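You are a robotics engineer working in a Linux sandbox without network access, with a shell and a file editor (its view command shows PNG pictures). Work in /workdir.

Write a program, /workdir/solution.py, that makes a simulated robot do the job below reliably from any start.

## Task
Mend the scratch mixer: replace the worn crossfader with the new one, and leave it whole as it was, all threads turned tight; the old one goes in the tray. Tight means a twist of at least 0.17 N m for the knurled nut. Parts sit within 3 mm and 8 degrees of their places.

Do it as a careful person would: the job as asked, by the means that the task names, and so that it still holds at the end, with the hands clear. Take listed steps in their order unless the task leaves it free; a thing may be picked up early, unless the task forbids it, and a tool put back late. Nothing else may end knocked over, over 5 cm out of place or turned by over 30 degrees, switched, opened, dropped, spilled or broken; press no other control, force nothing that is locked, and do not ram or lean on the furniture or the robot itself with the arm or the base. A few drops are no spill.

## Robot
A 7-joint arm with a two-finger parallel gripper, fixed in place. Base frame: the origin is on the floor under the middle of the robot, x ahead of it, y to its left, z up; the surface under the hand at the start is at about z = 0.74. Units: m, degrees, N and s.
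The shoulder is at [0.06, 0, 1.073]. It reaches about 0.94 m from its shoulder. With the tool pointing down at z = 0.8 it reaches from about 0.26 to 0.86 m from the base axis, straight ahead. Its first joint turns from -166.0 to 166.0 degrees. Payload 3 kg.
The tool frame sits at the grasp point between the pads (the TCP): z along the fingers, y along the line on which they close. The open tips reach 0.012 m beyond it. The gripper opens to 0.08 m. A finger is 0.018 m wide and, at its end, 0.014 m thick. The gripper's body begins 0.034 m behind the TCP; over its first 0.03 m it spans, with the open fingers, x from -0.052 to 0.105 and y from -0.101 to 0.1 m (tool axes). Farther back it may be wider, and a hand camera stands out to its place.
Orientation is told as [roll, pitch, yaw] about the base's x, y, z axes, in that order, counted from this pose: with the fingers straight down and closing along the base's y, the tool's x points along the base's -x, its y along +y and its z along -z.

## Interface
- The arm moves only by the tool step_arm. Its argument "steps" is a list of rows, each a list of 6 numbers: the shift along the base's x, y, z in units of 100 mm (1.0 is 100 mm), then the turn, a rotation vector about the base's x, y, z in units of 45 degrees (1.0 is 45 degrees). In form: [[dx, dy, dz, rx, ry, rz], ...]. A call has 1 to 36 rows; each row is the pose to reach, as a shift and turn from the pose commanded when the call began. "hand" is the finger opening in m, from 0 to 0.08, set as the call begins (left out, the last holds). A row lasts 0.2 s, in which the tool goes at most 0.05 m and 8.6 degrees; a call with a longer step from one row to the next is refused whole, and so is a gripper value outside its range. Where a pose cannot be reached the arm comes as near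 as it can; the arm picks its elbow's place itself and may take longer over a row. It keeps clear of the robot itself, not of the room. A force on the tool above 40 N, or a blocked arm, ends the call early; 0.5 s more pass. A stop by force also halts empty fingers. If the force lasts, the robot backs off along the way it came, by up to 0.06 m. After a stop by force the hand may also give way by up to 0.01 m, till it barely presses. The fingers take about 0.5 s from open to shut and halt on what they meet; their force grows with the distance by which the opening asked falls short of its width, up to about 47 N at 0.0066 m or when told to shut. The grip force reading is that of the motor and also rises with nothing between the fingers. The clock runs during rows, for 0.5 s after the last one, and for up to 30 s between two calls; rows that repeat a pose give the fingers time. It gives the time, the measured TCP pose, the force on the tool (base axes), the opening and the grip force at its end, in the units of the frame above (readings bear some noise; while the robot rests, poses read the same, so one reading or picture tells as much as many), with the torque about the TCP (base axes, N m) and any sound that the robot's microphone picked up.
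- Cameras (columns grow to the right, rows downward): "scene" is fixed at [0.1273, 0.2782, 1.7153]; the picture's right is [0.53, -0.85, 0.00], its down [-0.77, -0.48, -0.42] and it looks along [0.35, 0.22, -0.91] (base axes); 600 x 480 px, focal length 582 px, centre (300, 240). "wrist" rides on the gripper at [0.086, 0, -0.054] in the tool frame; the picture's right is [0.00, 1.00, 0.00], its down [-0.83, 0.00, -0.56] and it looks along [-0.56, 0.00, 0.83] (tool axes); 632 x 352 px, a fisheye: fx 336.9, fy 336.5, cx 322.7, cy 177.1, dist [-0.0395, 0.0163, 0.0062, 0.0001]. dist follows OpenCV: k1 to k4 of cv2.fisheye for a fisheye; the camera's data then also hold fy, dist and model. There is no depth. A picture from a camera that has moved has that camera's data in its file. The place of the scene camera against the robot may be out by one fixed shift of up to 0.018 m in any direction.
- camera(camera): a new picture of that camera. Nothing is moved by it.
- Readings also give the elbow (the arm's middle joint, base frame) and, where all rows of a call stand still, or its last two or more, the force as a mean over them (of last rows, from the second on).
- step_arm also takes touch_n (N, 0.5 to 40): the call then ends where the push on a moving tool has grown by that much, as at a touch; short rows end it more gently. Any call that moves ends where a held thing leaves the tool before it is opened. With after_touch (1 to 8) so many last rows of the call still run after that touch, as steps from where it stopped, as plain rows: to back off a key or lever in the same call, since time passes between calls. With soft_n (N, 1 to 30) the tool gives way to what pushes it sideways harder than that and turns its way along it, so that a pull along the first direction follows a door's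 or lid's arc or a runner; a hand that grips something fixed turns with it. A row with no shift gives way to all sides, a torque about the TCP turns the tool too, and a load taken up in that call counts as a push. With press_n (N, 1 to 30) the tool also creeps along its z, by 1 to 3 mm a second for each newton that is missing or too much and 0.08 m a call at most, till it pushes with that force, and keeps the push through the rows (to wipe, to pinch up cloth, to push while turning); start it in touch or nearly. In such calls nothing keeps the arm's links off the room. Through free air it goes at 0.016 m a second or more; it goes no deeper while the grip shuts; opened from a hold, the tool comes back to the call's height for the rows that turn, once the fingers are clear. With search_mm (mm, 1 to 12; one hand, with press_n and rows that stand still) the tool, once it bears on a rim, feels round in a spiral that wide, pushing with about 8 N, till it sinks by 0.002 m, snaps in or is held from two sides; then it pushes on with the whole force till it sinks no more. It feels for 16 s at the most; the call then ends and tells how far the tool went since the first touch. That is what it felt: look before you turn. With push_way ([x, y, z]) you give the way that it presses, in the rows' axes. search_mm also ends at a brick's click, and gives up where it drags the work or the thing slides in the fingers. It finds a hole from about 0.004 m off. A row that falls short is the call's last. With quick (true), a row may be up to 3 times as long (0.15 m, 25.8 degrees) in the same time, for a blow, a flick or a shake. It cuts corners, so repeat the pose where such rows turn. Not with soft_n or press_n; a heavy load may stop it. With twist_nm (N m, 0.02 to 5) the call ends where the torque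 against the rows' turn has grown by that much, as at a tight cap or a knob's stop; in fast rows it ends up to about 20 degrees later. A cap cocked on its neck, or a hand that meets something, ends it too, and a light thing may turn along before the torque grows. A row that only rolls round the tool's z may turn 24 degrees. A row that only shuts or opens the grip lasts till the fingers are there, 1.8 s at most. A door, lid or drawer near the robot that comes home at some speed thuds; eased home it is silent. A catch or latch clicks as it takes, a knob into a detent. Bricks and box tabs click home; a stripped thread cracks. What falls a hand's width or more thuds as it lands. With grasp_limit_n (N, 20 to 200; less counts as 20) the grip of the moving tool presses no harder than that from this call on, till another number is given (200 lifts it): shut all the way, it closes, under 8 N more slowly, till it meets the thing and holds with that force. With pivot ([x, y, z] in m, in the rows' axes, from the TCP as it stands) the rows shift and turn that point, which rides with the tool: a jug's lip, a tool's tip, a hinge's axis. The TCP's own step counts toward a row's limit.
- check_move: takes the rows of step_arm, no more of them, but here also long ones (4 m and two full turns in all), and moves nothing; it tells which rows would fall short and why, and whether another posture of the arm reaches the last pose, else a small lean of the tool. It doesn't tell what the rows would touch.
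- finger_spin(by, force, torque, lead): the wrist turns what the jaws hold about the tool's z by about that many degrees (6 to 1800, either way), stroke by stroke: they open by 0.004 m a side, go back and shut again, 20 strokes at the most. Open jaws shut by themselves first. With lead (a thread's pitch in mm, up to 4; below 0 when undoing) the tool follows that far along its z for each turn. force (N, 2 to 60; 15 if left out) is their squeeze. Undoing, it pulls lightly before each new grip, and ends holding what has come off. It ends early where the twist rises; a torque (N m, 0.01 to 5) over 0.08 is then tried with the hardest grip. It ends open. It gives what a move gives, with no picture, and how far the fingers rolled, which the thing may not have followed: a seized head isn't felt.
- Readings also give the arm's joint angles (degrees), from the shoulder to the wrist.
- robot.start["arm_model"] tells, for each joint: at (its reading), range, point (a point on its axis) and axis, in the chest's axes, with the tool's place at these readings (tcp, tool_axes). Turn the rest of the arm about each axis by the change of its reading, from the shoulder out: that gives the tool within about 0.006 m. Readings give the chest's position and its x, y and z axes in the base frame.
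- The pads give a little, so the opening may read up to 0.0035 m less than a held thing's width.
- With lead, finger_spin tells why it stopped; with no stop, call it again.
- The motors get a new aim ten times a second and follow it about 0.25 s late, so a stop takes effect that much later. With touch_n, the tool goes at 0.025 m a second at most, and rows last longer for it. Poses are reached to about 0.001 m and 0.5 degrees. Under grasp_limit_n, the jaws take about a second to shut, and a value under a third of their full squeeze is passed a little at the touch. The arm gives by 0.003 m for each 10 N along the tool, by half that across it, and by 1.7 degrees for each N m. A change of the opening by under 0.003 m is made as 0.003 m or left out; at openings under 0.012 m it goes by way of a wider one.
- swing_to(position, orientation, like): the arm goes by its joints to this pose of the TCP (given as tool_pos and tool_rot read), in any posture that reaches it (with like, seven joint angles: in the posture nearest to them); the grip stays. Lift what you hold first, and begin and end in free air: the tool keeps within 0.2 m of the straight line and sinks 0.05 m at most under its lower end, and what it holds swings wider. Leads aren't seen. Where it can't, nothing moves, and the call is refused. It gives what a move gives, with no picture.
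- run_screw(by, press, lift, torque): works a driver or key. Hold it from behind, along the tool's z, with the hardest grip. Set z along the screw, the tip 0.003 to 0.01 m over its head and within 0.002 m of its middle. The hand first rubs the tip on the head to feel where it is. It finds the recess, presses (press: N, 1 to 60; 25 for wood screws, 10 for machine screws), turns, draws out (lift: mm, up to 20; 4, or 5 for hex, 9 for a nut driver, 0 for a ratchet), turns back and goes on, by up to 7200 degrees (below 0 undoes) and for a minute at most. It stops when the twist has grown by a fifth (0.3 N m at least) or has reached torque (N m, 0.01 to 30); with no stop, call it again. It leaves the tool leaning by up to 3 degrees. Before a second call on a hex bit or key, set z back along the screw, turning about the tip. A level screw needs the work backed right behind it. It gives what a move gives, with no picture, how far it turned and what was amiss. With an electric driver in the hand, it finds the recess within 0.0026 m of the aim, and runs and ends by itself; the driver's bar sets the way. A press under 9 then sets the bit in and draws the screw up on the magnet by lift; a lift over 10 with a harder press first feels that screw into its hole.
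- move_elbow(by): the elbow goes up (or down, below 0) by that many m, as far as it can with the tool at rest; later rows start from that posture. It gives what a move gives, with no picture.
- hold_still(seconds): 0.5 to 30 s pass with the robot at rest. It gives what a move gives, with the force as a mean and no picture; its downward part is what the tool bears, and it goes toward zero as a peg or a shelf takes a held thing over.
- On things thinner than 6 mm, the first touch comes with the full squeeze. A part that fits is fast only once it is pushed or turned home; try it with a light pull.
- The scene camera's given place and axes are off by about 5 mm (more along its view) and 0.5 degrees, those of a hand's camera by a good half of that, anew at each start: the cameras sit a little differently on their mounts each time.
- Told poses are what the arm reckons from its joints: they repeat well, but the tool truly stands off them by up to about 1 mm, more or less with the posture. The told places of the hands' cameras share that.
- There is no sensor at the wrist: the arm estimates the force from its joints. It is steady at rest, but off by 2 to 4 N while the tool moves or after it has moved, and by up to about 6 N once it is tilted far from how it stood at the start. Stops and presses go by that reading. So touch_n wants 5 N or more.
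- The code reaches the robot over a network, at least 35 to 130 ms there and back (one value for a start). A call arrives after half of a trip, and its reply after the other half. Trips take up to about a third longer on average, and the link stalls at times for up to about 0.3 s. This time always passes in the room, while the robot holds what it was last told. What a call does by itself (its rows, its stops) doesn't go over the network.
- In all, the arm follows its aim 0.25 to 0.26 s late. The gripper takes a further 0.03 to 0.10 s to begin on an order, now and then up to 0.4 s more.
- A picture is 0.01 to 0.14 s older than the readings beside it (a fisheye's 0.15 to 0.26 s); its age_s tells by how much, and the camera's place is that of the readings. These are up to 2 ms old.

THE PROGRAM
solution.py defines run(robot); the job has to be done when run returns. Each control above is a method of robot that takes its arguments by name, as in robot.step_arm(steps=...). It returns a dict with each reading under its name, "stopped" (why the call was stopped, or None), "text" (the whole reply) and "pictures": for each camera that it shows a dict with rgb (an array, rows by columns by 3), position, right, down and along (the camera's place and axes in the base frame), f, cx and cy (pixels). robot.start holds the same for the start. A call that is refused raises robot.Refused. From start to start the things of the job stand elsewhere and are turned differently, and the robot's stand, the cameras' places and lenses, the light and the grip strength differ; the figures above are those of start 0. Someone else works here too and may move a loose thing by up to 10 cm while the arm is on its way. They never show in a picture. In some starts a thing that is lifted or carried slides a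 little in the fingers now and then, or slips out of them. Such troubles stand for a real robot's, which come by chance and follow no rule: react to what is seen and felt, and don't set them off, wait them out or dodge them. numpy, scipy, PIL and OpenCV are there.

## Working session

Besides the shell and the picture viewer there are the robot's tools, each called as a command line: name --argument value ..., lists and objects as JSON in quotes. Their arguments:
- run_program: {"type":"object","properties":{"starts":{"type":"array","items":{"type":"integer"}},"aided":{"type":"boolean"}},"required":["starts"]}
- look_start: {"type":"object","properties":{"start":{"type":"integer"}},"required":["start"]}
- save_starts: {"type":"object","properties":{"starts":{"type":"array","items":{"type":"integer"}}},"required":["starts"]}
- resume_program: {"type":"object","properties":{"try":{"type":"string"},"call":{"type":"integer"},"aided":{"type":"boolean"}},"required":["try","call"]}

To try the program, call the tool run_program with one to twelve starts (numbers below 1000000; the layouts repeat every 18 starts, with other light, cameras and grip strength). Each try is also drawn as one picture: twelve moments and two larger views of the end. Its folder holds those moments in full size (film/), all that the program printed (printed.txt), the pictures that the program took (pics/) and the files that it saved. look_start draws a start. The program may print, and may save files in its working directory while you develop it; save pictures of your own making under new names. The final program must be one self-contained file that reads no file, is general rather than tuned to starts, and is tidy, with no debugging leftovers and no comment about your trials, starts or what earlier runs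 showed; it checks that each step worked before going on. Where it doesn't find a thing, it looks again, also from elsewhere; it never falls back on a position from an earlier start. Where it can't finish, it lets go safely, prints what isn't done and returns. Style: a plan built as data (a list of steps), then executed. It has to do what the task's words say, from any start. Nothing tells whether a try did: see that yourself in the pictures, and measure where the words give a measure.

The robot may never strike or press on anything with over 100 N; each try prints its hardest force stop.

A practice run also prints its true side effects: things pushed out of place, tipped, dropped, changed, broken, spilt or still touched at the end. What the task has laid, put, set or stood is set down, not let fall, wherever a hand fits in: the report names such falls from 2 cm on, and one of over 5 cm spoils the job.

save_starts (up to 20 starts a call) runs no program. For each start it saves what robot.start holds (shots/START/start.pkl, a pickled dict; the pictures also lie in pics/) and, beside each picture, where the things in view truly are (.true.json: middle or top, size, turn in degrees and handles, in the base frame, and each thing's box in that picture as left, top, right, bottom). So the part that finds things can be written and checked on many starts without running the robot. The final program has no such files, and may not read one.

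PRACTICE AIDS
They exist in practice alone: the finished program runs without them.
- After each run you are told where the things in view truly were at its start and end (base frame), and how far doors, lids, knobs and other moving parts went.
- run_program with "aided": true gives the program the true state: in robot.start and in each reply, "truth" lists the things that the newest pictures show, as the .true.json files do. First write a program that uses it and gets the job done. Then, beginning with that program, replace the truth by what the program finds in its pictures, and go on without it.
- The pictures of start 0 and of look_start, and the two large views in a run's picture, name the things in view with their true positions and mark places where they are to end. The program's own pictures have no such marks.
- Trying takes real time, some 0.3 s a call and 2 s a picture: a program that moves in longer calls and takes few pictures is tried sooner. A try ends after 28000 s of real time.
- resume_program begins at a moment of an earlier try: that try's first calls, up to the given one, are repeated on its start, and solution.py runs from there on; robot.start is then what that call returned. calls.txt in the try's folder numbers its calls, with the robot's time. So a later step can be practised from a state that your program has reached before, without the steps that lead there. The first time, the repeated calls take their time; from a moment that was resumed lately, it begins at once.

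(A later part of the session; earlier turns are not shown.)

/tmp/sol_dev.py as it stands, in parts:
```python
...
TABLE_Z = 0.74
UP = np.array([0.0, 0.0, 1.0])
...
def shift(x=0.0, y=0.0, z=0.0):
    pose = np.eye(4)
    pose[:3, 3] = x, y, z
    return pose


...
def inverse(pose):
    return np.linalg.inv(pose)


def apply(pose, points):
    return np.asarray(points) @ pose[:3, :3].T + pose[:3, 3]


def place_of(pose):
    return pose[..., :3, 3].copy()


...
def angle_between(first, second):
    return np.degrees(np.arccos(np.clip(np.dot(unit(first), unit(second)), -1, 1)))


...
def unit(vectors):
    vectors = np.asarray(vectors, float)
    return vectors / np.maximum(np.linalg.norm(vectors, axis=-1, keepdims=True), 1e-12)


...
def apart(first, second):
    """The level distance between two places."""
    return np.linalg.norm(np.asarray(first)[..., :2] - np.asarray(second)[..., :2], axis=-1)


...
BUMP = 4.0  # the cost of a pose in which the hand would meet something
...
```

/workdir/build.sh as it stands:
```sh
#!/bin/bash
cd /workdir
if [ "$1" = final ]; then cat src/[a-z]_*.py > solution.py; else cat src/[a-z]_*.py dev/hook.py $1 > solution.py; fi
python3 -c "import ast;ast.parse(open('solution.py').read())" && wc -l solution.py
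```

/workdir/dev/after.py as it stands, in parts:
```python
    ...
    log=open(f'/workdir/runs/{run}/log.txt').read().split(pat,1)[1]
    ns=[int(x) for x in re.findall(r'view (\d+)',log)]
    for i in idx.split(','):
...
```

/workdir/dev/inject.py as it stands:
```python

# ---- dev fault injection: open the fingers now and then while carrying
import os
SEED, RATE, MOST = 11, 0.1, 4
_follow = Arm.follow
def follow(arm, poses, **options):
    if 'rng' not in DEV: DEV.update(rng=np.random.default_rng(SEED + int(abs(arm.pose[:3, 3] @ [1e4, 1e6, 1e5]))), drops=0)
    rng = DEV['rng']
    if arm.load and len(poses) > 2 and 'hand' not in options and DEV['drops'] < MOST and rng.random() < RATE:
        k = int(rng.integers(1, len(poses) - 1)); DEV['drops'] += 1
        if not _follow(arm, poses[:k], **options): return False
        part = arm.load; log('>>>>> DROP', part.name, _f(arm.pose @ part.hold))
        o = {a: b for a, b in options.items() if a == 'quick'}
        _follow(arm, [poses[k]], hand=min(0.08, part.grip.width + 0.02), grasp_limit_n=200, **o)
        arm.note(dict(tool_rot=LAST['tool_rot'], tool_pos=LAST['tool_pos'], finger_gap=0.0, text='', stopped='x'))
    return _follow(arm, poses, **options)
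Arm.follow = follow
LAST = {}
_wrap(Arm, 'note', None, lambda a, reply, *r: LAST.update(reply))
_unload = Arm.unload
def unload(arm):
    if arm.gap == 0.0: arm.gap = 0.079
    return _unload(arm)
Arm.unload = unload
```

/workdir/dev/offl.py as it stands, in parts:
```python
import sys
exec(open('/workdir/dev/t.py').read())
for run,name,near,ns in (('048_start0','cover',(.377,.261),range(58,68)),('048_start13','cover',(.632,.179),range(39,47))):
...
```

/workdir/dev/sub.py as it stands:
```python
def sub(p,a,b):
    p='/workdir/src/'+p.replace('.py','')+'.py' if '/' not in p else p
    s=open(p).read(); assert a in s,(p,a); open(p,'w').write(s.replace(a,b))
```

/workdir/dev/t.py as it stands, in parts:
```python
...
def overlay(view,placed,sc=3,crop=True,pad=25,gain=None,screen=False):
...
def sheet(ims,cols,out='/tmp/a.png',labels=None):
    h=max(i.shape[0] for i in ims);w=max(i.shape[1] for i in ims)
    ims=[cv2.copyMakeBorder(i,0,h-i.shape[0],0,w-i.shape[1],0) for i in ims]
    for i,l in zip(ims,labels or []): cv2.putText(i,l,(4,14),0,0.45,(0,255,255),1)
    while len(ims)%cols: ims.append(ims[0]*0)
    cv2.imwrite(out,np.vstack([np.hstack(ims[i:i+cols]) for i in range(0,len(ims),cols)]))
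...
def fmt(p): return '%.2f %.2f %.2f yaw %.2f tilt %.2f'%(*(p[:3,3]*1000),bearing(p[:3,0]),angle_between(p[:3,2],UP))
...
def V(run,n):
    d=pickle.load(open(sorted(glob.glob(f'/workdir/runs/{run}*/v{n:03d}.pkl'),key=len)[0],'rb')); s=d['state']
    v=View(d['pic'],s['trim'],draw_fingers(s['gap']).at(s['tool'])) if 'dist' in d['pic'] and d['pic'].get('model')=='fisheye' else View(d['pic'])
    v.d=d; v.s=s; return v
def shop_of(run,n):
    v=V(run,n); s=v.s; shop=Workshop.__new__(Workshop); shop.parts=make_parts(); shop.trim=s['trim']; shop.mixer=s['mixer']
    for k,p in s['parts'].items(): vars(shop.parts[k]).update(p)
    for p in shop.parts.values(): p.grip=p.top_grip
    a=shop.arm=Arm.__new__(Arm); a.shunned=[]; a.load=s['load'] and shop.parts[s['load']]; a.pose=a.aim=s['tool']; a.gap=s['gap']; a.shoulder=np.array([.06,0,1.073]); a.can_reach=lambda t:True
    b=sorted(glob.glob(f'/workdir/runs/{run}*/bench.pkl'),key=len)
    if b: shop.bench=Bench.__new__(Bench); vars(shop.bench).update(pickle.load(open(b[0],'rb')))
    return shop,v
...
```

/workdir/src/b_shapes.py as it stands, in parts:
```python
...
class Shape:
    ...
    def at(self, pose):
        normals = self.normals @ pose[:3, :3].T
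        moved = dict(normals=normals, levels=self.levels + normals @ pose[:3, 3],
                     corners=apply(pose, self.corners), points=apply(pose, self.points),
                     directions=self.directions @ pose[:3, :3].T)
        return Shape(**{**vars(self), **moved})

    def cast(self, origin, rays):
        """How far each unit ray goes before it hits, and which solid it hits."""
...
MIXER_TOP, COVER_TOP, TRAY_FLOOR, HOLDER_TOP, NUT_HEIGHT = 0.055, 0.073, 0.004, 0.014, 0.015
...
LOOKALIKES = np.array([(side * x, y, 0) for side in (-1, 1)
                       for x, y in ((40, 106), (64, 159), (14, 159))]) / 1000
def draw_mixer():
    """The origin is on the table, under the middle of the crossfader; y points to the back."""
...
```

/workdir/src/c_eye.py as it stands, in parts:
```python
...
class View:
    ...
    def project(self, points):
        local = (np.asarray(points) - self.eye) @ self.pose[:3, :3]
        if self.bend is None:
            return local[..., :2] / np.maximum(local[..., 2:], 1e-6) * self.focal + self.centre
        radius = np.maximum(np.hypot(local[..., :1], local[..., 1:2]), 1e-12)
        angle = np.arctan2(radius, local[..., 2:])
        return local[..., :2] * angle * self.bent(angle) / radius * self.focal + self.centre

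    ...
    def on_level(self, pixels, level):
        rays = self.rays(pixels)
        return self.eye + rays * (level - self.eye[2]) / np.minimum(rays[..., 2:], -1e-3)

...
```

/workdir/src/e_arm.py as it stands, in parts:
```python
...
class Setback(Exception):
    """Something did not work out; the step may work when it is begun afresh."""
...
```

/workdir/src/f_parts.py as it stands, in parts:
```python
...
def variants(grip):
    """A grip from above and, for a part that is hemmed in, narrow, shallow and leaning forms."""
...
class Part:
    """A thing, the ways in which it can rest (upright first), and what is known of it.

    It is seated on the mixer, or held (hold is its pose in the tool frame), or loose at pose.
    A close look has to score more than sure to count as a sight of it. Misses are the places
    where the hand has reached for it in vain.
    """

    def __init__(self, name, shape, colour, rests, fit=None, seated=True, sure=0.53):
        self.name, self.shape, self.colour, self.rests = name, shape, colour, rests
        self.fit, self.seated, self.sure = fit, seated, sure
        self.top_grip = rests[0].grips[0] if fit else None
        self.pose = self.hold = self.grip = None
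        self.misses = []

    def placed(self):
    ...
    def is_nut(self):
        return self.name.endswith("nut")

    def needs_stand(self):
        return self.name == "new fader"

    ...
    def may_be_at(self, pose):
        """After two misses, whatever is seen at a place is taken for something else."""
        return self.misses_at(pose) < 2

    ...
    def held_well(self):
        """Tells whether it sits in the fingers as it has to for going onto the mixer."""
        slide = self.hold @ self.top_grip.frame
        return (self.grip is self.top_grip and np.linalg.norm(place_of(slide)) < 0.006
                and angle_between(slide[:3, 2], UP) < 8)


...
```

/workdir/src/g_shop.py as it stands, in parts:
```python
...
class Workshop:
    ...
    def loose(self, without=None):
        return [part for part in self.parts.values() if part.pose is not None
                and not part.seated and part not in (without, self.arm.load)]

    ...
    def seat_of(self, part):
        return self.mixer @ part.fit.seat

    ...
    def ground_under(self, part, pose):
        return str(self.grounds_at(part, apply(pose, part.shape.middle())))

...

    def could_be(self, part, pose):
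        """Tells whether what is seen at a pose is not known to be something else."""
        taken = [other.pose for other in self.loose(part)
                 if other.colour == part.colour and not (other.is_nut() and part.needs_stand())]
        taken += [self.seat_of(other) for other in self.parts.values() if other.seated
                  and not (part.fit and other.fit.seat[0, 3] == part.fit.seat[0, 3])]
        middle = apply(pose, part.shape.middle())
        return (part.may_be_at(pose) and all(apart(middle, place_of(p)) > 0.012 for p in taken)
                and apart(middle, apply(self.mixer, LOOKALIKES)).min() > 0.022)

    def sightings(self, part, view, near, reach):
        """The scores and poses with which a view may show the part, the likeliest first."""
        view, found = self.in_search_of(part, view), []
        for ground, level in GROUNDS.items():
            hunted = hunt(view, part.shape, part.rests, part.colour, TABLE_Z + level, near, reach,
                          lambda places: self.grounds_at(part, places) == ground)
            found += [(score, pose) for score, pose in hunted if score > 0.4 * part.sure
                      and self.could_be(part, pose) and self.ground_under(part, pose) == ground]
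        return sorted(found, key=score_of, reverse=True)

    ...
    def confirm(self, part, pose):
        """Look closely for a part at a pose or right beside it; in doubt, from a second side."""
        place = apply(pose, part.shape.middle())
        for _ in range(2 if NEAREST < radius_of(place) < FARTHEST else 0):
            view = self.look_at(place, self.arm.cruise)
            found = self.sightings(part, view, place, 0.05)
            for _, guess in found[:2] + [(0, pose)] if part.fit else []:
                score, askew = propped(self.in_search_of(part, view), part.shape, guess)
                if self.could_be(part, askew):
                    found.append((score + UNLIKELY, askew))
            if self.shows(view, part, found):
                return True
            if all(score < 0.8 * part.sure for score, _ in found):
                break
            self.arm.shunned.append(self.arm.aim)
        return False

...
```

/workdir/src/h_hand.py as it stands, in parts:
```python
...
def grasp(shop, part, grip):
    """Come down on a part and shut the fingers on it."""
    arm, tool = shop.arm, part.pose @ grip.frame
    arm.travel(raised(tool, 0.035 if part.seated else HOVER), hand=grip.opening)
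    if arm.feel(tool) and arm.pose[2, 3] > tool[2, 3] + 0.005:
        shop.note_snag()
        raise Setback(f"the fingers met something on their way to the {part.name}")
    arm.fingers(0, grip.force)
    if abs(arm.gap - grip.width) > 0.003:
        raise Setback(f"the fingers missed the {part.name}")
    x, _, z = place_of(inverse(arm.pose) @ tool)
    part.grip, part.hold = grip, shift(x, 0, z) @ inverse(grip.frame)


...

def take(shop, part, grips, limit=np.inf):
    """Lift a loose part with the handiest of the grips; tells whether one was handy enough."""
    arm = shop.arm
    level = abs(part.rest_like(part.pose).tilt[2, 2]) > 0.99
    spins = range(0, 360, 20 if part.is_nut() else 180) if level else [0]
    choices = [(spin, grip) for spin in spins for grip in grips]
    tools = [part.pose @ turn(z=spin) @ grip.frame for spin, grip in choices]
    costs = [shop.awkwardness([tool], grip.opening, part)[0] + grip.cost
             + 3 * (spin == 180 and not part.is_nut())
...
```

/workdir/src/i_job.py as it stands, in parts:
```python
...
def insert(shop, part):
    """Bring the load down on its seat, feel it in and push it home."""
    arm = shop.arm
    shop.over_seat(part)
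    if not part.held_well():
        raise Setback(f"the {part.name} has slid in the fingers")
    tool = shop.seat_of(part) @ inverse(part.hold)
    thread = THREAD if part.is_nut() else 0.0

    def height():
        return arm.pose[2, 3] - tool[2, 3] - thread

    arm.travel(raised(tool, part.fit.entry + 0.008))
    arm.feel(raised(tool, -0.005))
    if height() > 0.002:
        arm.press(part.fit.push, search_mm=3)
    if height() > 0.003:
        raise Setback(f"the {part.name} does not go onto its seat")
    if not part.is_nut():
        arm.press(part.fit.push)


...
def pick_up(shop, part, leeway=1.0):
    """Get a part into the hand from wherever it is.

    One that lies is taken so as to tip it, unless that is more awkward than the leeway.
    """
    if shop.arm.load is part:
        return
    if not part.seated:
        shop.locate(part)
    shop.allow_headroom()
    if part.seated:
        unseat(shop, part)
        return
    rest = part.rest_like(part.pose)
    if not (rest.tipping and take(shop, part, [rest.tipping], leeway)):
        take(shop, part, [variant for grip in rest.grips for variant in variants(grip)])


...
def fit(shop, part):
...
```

View /tmp/a.png

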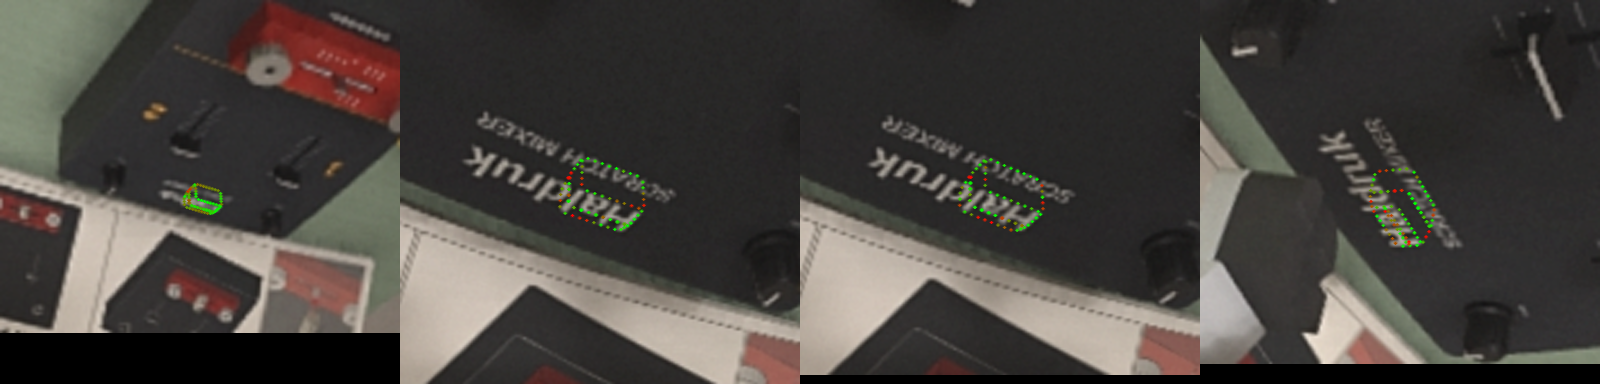

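```bash
cd /workdir; python3 - <<'E'
exec(open('/workdir/dev/sub.py').read())
sub('g_shop','''    def could_be(self, part, pose):
        """Tells whether what is seen at a pose is not known to be something else."""
''','''    def behind_mixer(self, view, place):
        sight = place - view.eye
        return draw_mixer().at(self.mixer).cast(view.eye, unit([sight]))[0][0] \\
            < np.linalg.norm(sight) - 0.02

    def could_be(self, part, pose, view):
        """Tells whether what a view shows at a pose is not known to be something else."""
''')
sub('g_shop','''                and apart(middle, apply(self.mixer, LOOKALIKES)).min() > 0.022)''','''                and apart(middle, apply(self.mixer, LOOKALIKES)).min() > 0.022
                and not self.behind_mixer(view, middle))''')
sub('g_shop','''            found += [(score, pose) for score, pose in hunted if score > 0.4 * part.sure
                      and self.could_be(part, pose) and self.ground_under(part, pose) == ground]''','''            found += [(score, pose) for score, pose in hunted
                      if score > 0.4 * part.sure and self.could_be(part, pose, view)
                      and self.ground_under(part, pose) == ground]''')
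sub('g_shop','''if self.could_be(part, askew):''','''if self.could_be(part, askew, view):''')
sub('h_hand','def take(shop, part, grips, limit=np.inf):','def take(shop, part, grips, limit):')
sub('i_job','''    if not (rest.tipping and take(shop, part, [rest.tipping], leeway)):
        take(shop, part, [variant for grip in rest.grips for variant in variants(grip)])
''','''    if rest.tipping and take(shop, part, [rest.tipping], leeway):
        return
    if not take(shop, part, [form for grip in rest.grips for form in variants(grip)], 8 * BUMP):
        part.misses.append(place_of(part.pose))
        raise Setback(f"the hand has no room at the {part.name}")
''')
exec(open('/workdir/dev/t.py').read())
for n,pl in ((75,(.856,-.178)),(76,(.848,-.178)),(79,(.85,-.178)),(83,(.82,-.2)),(84,(.8652,-.1566))):
    shop,v=shop_of('063_start118',n); c=shop.parts['cap']
    f=shop.sightings(c,v,np.array([*pl,.74]),.05)
    print(n,[(round(s,2),fmt(q)) for s,q in f[:2]])
E
awk '/DROP cap/{f=1} f' runs/063_start118/log.txt | grep "shows cap True" | cut -c1-30,60-200 | sed 's/\[.0[^]]*\]//' | tail -12; awk '/DROP worn/{f=1} f' runs/063_start120/log.txt | grep "DROP\|SETB\|shows worn fader True\|chose" | sed "s/\['[^]]*\]//" | cut -c1-130 | grep -v "chose cost [0-4]\." | head -30
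```

```text
75 [(0.42, '849.23 -119.56 802.50 yaw 128.99 tilt 90.00')]
76 [(0.27, '884.80 -229.27 747.50 yaw -88.13 tilt 90.00'), (0.24, '804.16 -209.79 802.50 yaw -85.67 tilt 90.00')]
79 [(0.32, '893.90 -186.02 747.50 yaw 96.61 tilt 90.00'), (0.29, '889.98 -223.68 747.50 yaw -85.75 tilt 90.00')]
83 []
84 []
[417  761.0] shows cap True 0.0.28', '0.27', '0.49', '0.46', '0.49'] (849.7 -178.0 747.5 yaw 92.4 tilt 90.0) 
[443  795.9] shows cap True 0.0.26', '0.50', '0.55'] (854.6 -153.3 747.5 yaw 84.3 tilt 90.0) 
[458  810.5] shows cap True 0.0.54', '0.24', '0.55'] (835.3 -203.5 747.5 yaw 99.5 tilt 90.0) 
[472  820.7] shows cap True 0.0.30', '0.47', '0.47'] (833.4 -195.5 747.5 yaw 93.0 tilt 90.0) 
[482  826.1] shows cap True 0. 89.9 tilt 90.0) 
[497  843.2] shows cap True 0.0.44', '0.49'] (870.2 -152.5 747.5 yaw 0.9 tilt 90.0) 
[513  857.5] shows cap True 0.0.48', '0.31'] (832.0 -203.5 747.5 yaw 94.8 tilt 90.0) 
[530  870.3] shows cap True 0.0.48'] (818.7 -213.2 747.5 yaw 91.3 tilt 90.0) 
[544  890.4] shows cap True 0.0.48', '0.39', '0.51'] (872.1 -150.8 747.5 yaw 0.4 tilt 90.0) 
[577  936.0] shows cap True 0.0.22', '0.22', '0.30', '0.18'] (884.5 -140.2 747.5 yaw 5.1 tilt 90.0) 
 shows cap True 0.0.25', '0.22', '0.63', '0.25', '0.21'] (727.9 -194.0 825.8 yaw 116.1 tilt 51.3) 
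[617  988.1] shows cap True 0..8 yaw 115.4 tilt 51.3) 
[216  388.7] >>>>> DROP worn fader (482.9 627.4 850.6 yaw -101.1 tilt 2.9)
[217  390.0] !!!!! SETBACK the worn fader slipped out of the fingers
[230  398.9] shows worn fader True 0.01  (390.4 679.1 748.0 yaw 89.4 tilt 47.0) 
[231  398.9] chose cost 7.48 (best 7.48) (395.5 693.0 759.2 yaw -90.6 tilt 150.0) wind -16
[233  403.7] shows worn fader True 0.49 [] (390.1 678.9 748.0 yaw 89.6 tilt 47.0) 
[238  411.9] >>>>> DROP worn fader (389.6 678.6 752.1 yaw 89.6 tilt 46.9)
[239  413.2] !!!!! SETBACK the worn fader slipped out of the fingers
[246  418.9] shows worn fader True 0.49  (387.4 677.6 748.0 yaw 90.4 tilt 47.0) 
[247  418.9] chose cost 7.49 (best 7.49) (392.3 691.7 759.2 yaw -89.6 tilt 150.0) wind -15
[249  423.6] shows worn fader True 0.44 [] (386.7 676.0 748.0 yaw 90.4 tilt 47.0) 
[255  433.7] !!!!! SETBACK the worn fader slipped out of the fingers
[263  439.1] shows worn fader True 0.11  (435.2 685.6 748.0 yaw -97.9 tilt 47.0) 
[264  439.1] chose cost 13.57 (best 13.57) (427.6 667.5 757.0 yaw -97.9 tilt 180.0) wind -20
[266  444.0] shows worn fader True 0.49 [] (434.0 683.9 748.0 yaw -97.9 tilt 47.0) 
[268  448.8] !!!!! SETBACK the fingers met something on their way to the worn fader
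[276  455.1] shows worn fader True 0.52  (435.2 685.2 748.0 yaw -98.2 tilt 47.0) 
[277  455.1] chose cost 15.57 (best 15.57) (427.6 667.1 757.0 yaw -98.2 tilt 180.0) wind -21
[279  459.9] shows worn fader True 0.53 [] (434.4 684.5 748.0 yaw -97.9 tilt 47.0) 
[281  464.6] !!!!! SETBACK the fingers met something on their way to the worn fader
[340  557.3] !!!!! SETBACK the worn fader is not to be found
[347  567.7] shows worn fader True 0.53  (435.0 685.5 748.0 yaw -98.0 tilt 47.0) 
[348  567.7] chose cost 19.13 (best 19.13) (432.0 700.0 759.2 yaw -98.0 tilt 150.0) wind -21
[350  572.6] shows worn fader True 0.49 [] (434.9 684.3 748.0 yaw -97.8 tilt 47.0) 
[352  577.5] !!!!! SETBACK the fingers met something on their way to the worn fader
[360  583.8] shows worn fader True 0.54  (435.4 685.2 748.0 yaw -97.8 tilt 47.0) 
[361  583.8] chose cost 20.18 (best 20.18) (430.4 685.8 757.0 yaw 172.2 tilt 180.0) wind -111
[363  589.9] shows worn fader True 0.63 [] (434.7 685.8 748.0 yaw -97.8 tilt 47.0) 
[373  603.0] chose cost 6.89 (best 6.89) (512.4 641.2 765.8 yaw 105.6 tilt 168.0) wind -172
[377  611.4] !!!!! SETBACK the worn fader does not come to rest where it is meant to
[382  617.4] chose cost 5.87 (best 5.87) (512.7 661.6 765.2 yaw -45.0 tilt 174.0) wind 38
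```

```bash
cd /workdir; python3 - <<'E'
exec(open('/workdir/dev/sub.py').read())
s=open('/workdir/src/g_shop.py').read()
a=s.index('    def behind_mixer'); b=s.index('    def sightings')
new='''    def is_of_mixer(self, part, view, place):
        """Tells whether a view toward a place meets the mixer first, or a lookalike on it."""
        sight = place - view.eye
        (met,), _ = draw_mixer().at(self.mixer).cast(view.eye, unit([sight]))
        on_top = view.on_level(view.project(place), TABLE_Z + MIXER_TOP + 0.008)
        return met < np.linalg.norm(sight) - 0.02 or (
            part.colour == "grey" and apart(on_top, apply(self.mixer, LOOKALIKES)).min() < 0.022)

    def could_be(self, part, pose, view):
        """Tells whether what a view shows at a pose is not known to be something else."""
        taken = [other.pose for other in self.loose(part)
                 if other.colour == part.colour and not (other.is_nut() and part.needs_stand())]
        taken += [self.seat_of(other) for other in self.parts.values() if other.seated
                  and not (part.fit and other.fit.seat[0, 3] == part.fit.seat[0, 3])]
        middle = apply(pose, part.shape.middle())
        return (part.may_be_at(pose) and all(apart(middle, place_of(p)) > 0.012 for p in taken)
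                and not self.is_of_mixer(part, view, middle))

'''
open('/workdir/src/g_shop.py','w').write(s[:a]+new+s[b:])
exec(open('/workdir/dev/t.py').read())
import re
log=open('/workdir/runs/063_start118/log.txt').read().split('\n')
i=[k for k,l in enumerate(log) if '727.9 -194.0' in l][0]
n=[int(re.search(r'view (\d+)',l).group(1)) for l in log[:i] if ' view ' in l][-1]
shop,v=shop_of('063_start118',n); c=shop.parts['cap']
q=V('063_start118',n+1).s['parts']['cap']['pose']; print(n,fmt(q),shop.could_be(c,q,v), apply(inverse(shop.mixer),apply(q,c.shape.middle())))
sheet([overlay(v,c.shape.at(q),sc=400,pad=70)],1)
for n,pl in ((75,(.856,-.178)),(76,(.848,-.178))):
    shop,v=shop_of('063_start118',n); c=shop.parts['cap']
    print(n,[(round(s,2),fmt(q)) for s,q in shop.sightings(c,v,np.array([*pl,.74]),.05)[:2]])
E
```

```text
116 727.94 -193.96 825.79 yaw 116.13 tilt 51.35 False [0.05407746 0.13459045 0.09111105]
75 [(0.42, '849.23 -119.56 802.50 yaw 128.99 tilt 90.00')]
76 [(0.27, '884.80 -229.27 747.50 yaw -88.13 tilt 90.00'), (0.24, '804.16 -209.79 802.50 yaw -85.67 tilt 90.00')]
```

View /tmp/a.png

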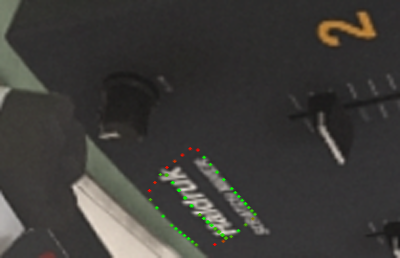

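```bash
cd /workdir; grep -l "does not go onto" runs/0[456]*/log.txt | tr '\n' ' '; echo; grep -B9 -A9 "new fader does not go onto" runs/059_start102/log.txt | grep -v " view " | cut -c1-330 | sed 's/J [-0-9 ]*//' 
```

```text
runs/059_start102/log.txt runs/059_start104/log.txt 
[399  729.1]    x4 {'touch_n': 15} [379.0, 265.4, 777.4] [-0.1, 0.0, 79.9] F [1.3, 1.0, -3.8] gap 21.3 
[400  730.8]    x5  [379.0, 265.1, 823.8] [-0.1, 0.0, 79.9] F [0.7, 0.5, -1.5] gap 21.3 
[401  733.4]    x10  [397.0, 432.4, 865.0] [-0.2, 0.0, 104.5] F [0.4, -0.9, -2.7] gap 21.3 
[402  733.4] in hand new fader True [0.79, 0.79, 0.18] off [-1.3  0.9 -0.7] [ 0.3 -1.2  0.4] 
[402  733.4] mixer 0.86 (396.3 433.0 740.0 yaw -75.5 tilt 0.0) 
[403  734.9]    x3  [396.7, 432.3, 826.1] [0.3, 1.1, 105.0] F [1.0, 0.6, -0.4] gap 21.0 
[404  736.5]    x8 {'touch_n': 7} [397.3, 433.0, 822.3] [0.2, 0.9, 104.7] F [0.3, -0.2, -1.7] gap 21.0 stopped in row 4: TOUCH
[405  739.9]    x5 {'press_n': 26, 'search_mm': 3} [397.5, 433.2, 812.9] [0.1, 0.7, 104.6] F [-0.9, -0.4, 0.1] gap 21.0 the tool went since the first touch: [-0.0002, -0.0001, -0.009] / heard: snap / stopped in row 5: it sank and bears again, or is held from two sides; the commanded pose is now the measu
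[405  739.9] !!!!! SETBACK the new fader does not go onto its seat
[406  741.5]    x5  [397.6, 433.3, 864.9] [0.1, 0.7, 104.6] F [0.3, -0.6, -1.7] gap 21.0 heard: pop
[407  742.6]    x2  [396.8, 432.9, 864.9] [0.0, 0.0, 104.6] F [-1.1, 0.6, -2.2] gap 21.0 
[408  742.6] in hand new fader True [0.77, 0.77, 0.33] off [-0.8  1.   4.1] [ 0.6 -1.8  0. ] 
[408  742.6] mixer 0.81 (396.6 432.2 740.0 yaw -75.5 tilt 0.0) 
[409  744.0]    x3  [397.4, 432.5, 830.5] [0.6, 1.6, 104.5] F [1.2, -0.4, 0.4] gap 21.0 
[410  745.8]    x8 {'touch_n': 7} [397.3, 433.2, 821.6] [0.6, 1.6, 104.6] F [0.7, 0.9, -0.4] gap 21.0 stopped in row 6: TOUCH
[411  749.4]    x5 {'press_n': 26, 'search_mm': 3} [397.4, 433.0, 813.0] [0.2, 1.1, 104.5] F [0.0, -1.0, -1.4] gap 21.0 the tool went since the first touch: [-0.0002, -0.0002, -0.0067] / heard: snap / stopped in row 5: it sank and bears again, or is held from two sides; the commanded pose is now the mea
[412  751.1]    x5 {'press_n': 26} [397.4, 433.0, 812.9] [0.1, 1.0, 104.5] F [-6.5, -9.6, 24.0] gap 21.0 
```

```bash
cd /workdir; grep -ho "heard: [a-z ,]*" runs/063*/log.txt | sort | uniq -c; grep -h "snap" runs/063*/log.txt | grep -o "'press_n': [0-9]*\(, 'search\)\?\|'touch_n': [0-9]*" | sort | uniq -c; grep -c "snaps\|snapped" runs/063_start112/log.txt; python3 - <<'E'
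exec(open('/workdir/dev/sub.py').read())
sub('i_job','''    if height() > 0.003:
        raise Setback(f"the {part.name} does not go onto its seat")''','''    if height() > 0.003 and "heard: snap" not in arm.text:
        part.jams += 1
        raise Setback(f"the {part.name} does not go onto its seat")''')
sub('f_parts','''    where the hand has reached for it in vain.
''','''    where the hand has reached for it in vain; jams count the vain tries to seat it in one grip.
''')
sub('f_parts','''        self.misses = []
''','''        self.misses, self.jams = [], 0
''')
sub('f_parts','''                and angle_between(slide[:3, 2], UP) < 8)''','''                and angle_between(slide[:3, 2], UP) < 8 and self.jams < 3)''')
sub('h_hand','''    part.grip, part.hold = grip, shift(x, 0, z) @ inverse(grip.frame)''','''    part.grip, part.hold, part.jams = grip, shift(x, 0, z) @ inverse(grip.frame), 0''')
E
grep -n "text" dev/hook.py | head; grep -m2 "snap" runs/063_start112/calls.txt runs/063_start112/printed.txt | head
```

```text
      9 heard: pop
      9 heard: snap 
      5 heard: thud
      1 heard: thud 
      9 'press_n': 26, 'search
0
24:            extra = [l for l in d['text'].split('\n') if not l.startswith(('chest', 'elbow', 'joint', 'time_s', 'tool_', 'contact_', 'moment', 'finger_gap', 'grip_force', 'every row', 'mean force'))]
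```

```bash
cd /workdir; sed -i 's/SEED, RATE, MOST = 11, 0.1, 4/SEED, RATE, MOST = 23, 0.11, 4/; s/rng.random() < RATE:/rng.random() < RATE * (0.15 if arm.load.name == "new fader" else 2 if arm.load.name == "cover" else 1):/' dev/inject.py; ./build.sh dev/inject.py; cp -r src old/src_064
```

```text
1863 solution.py
```

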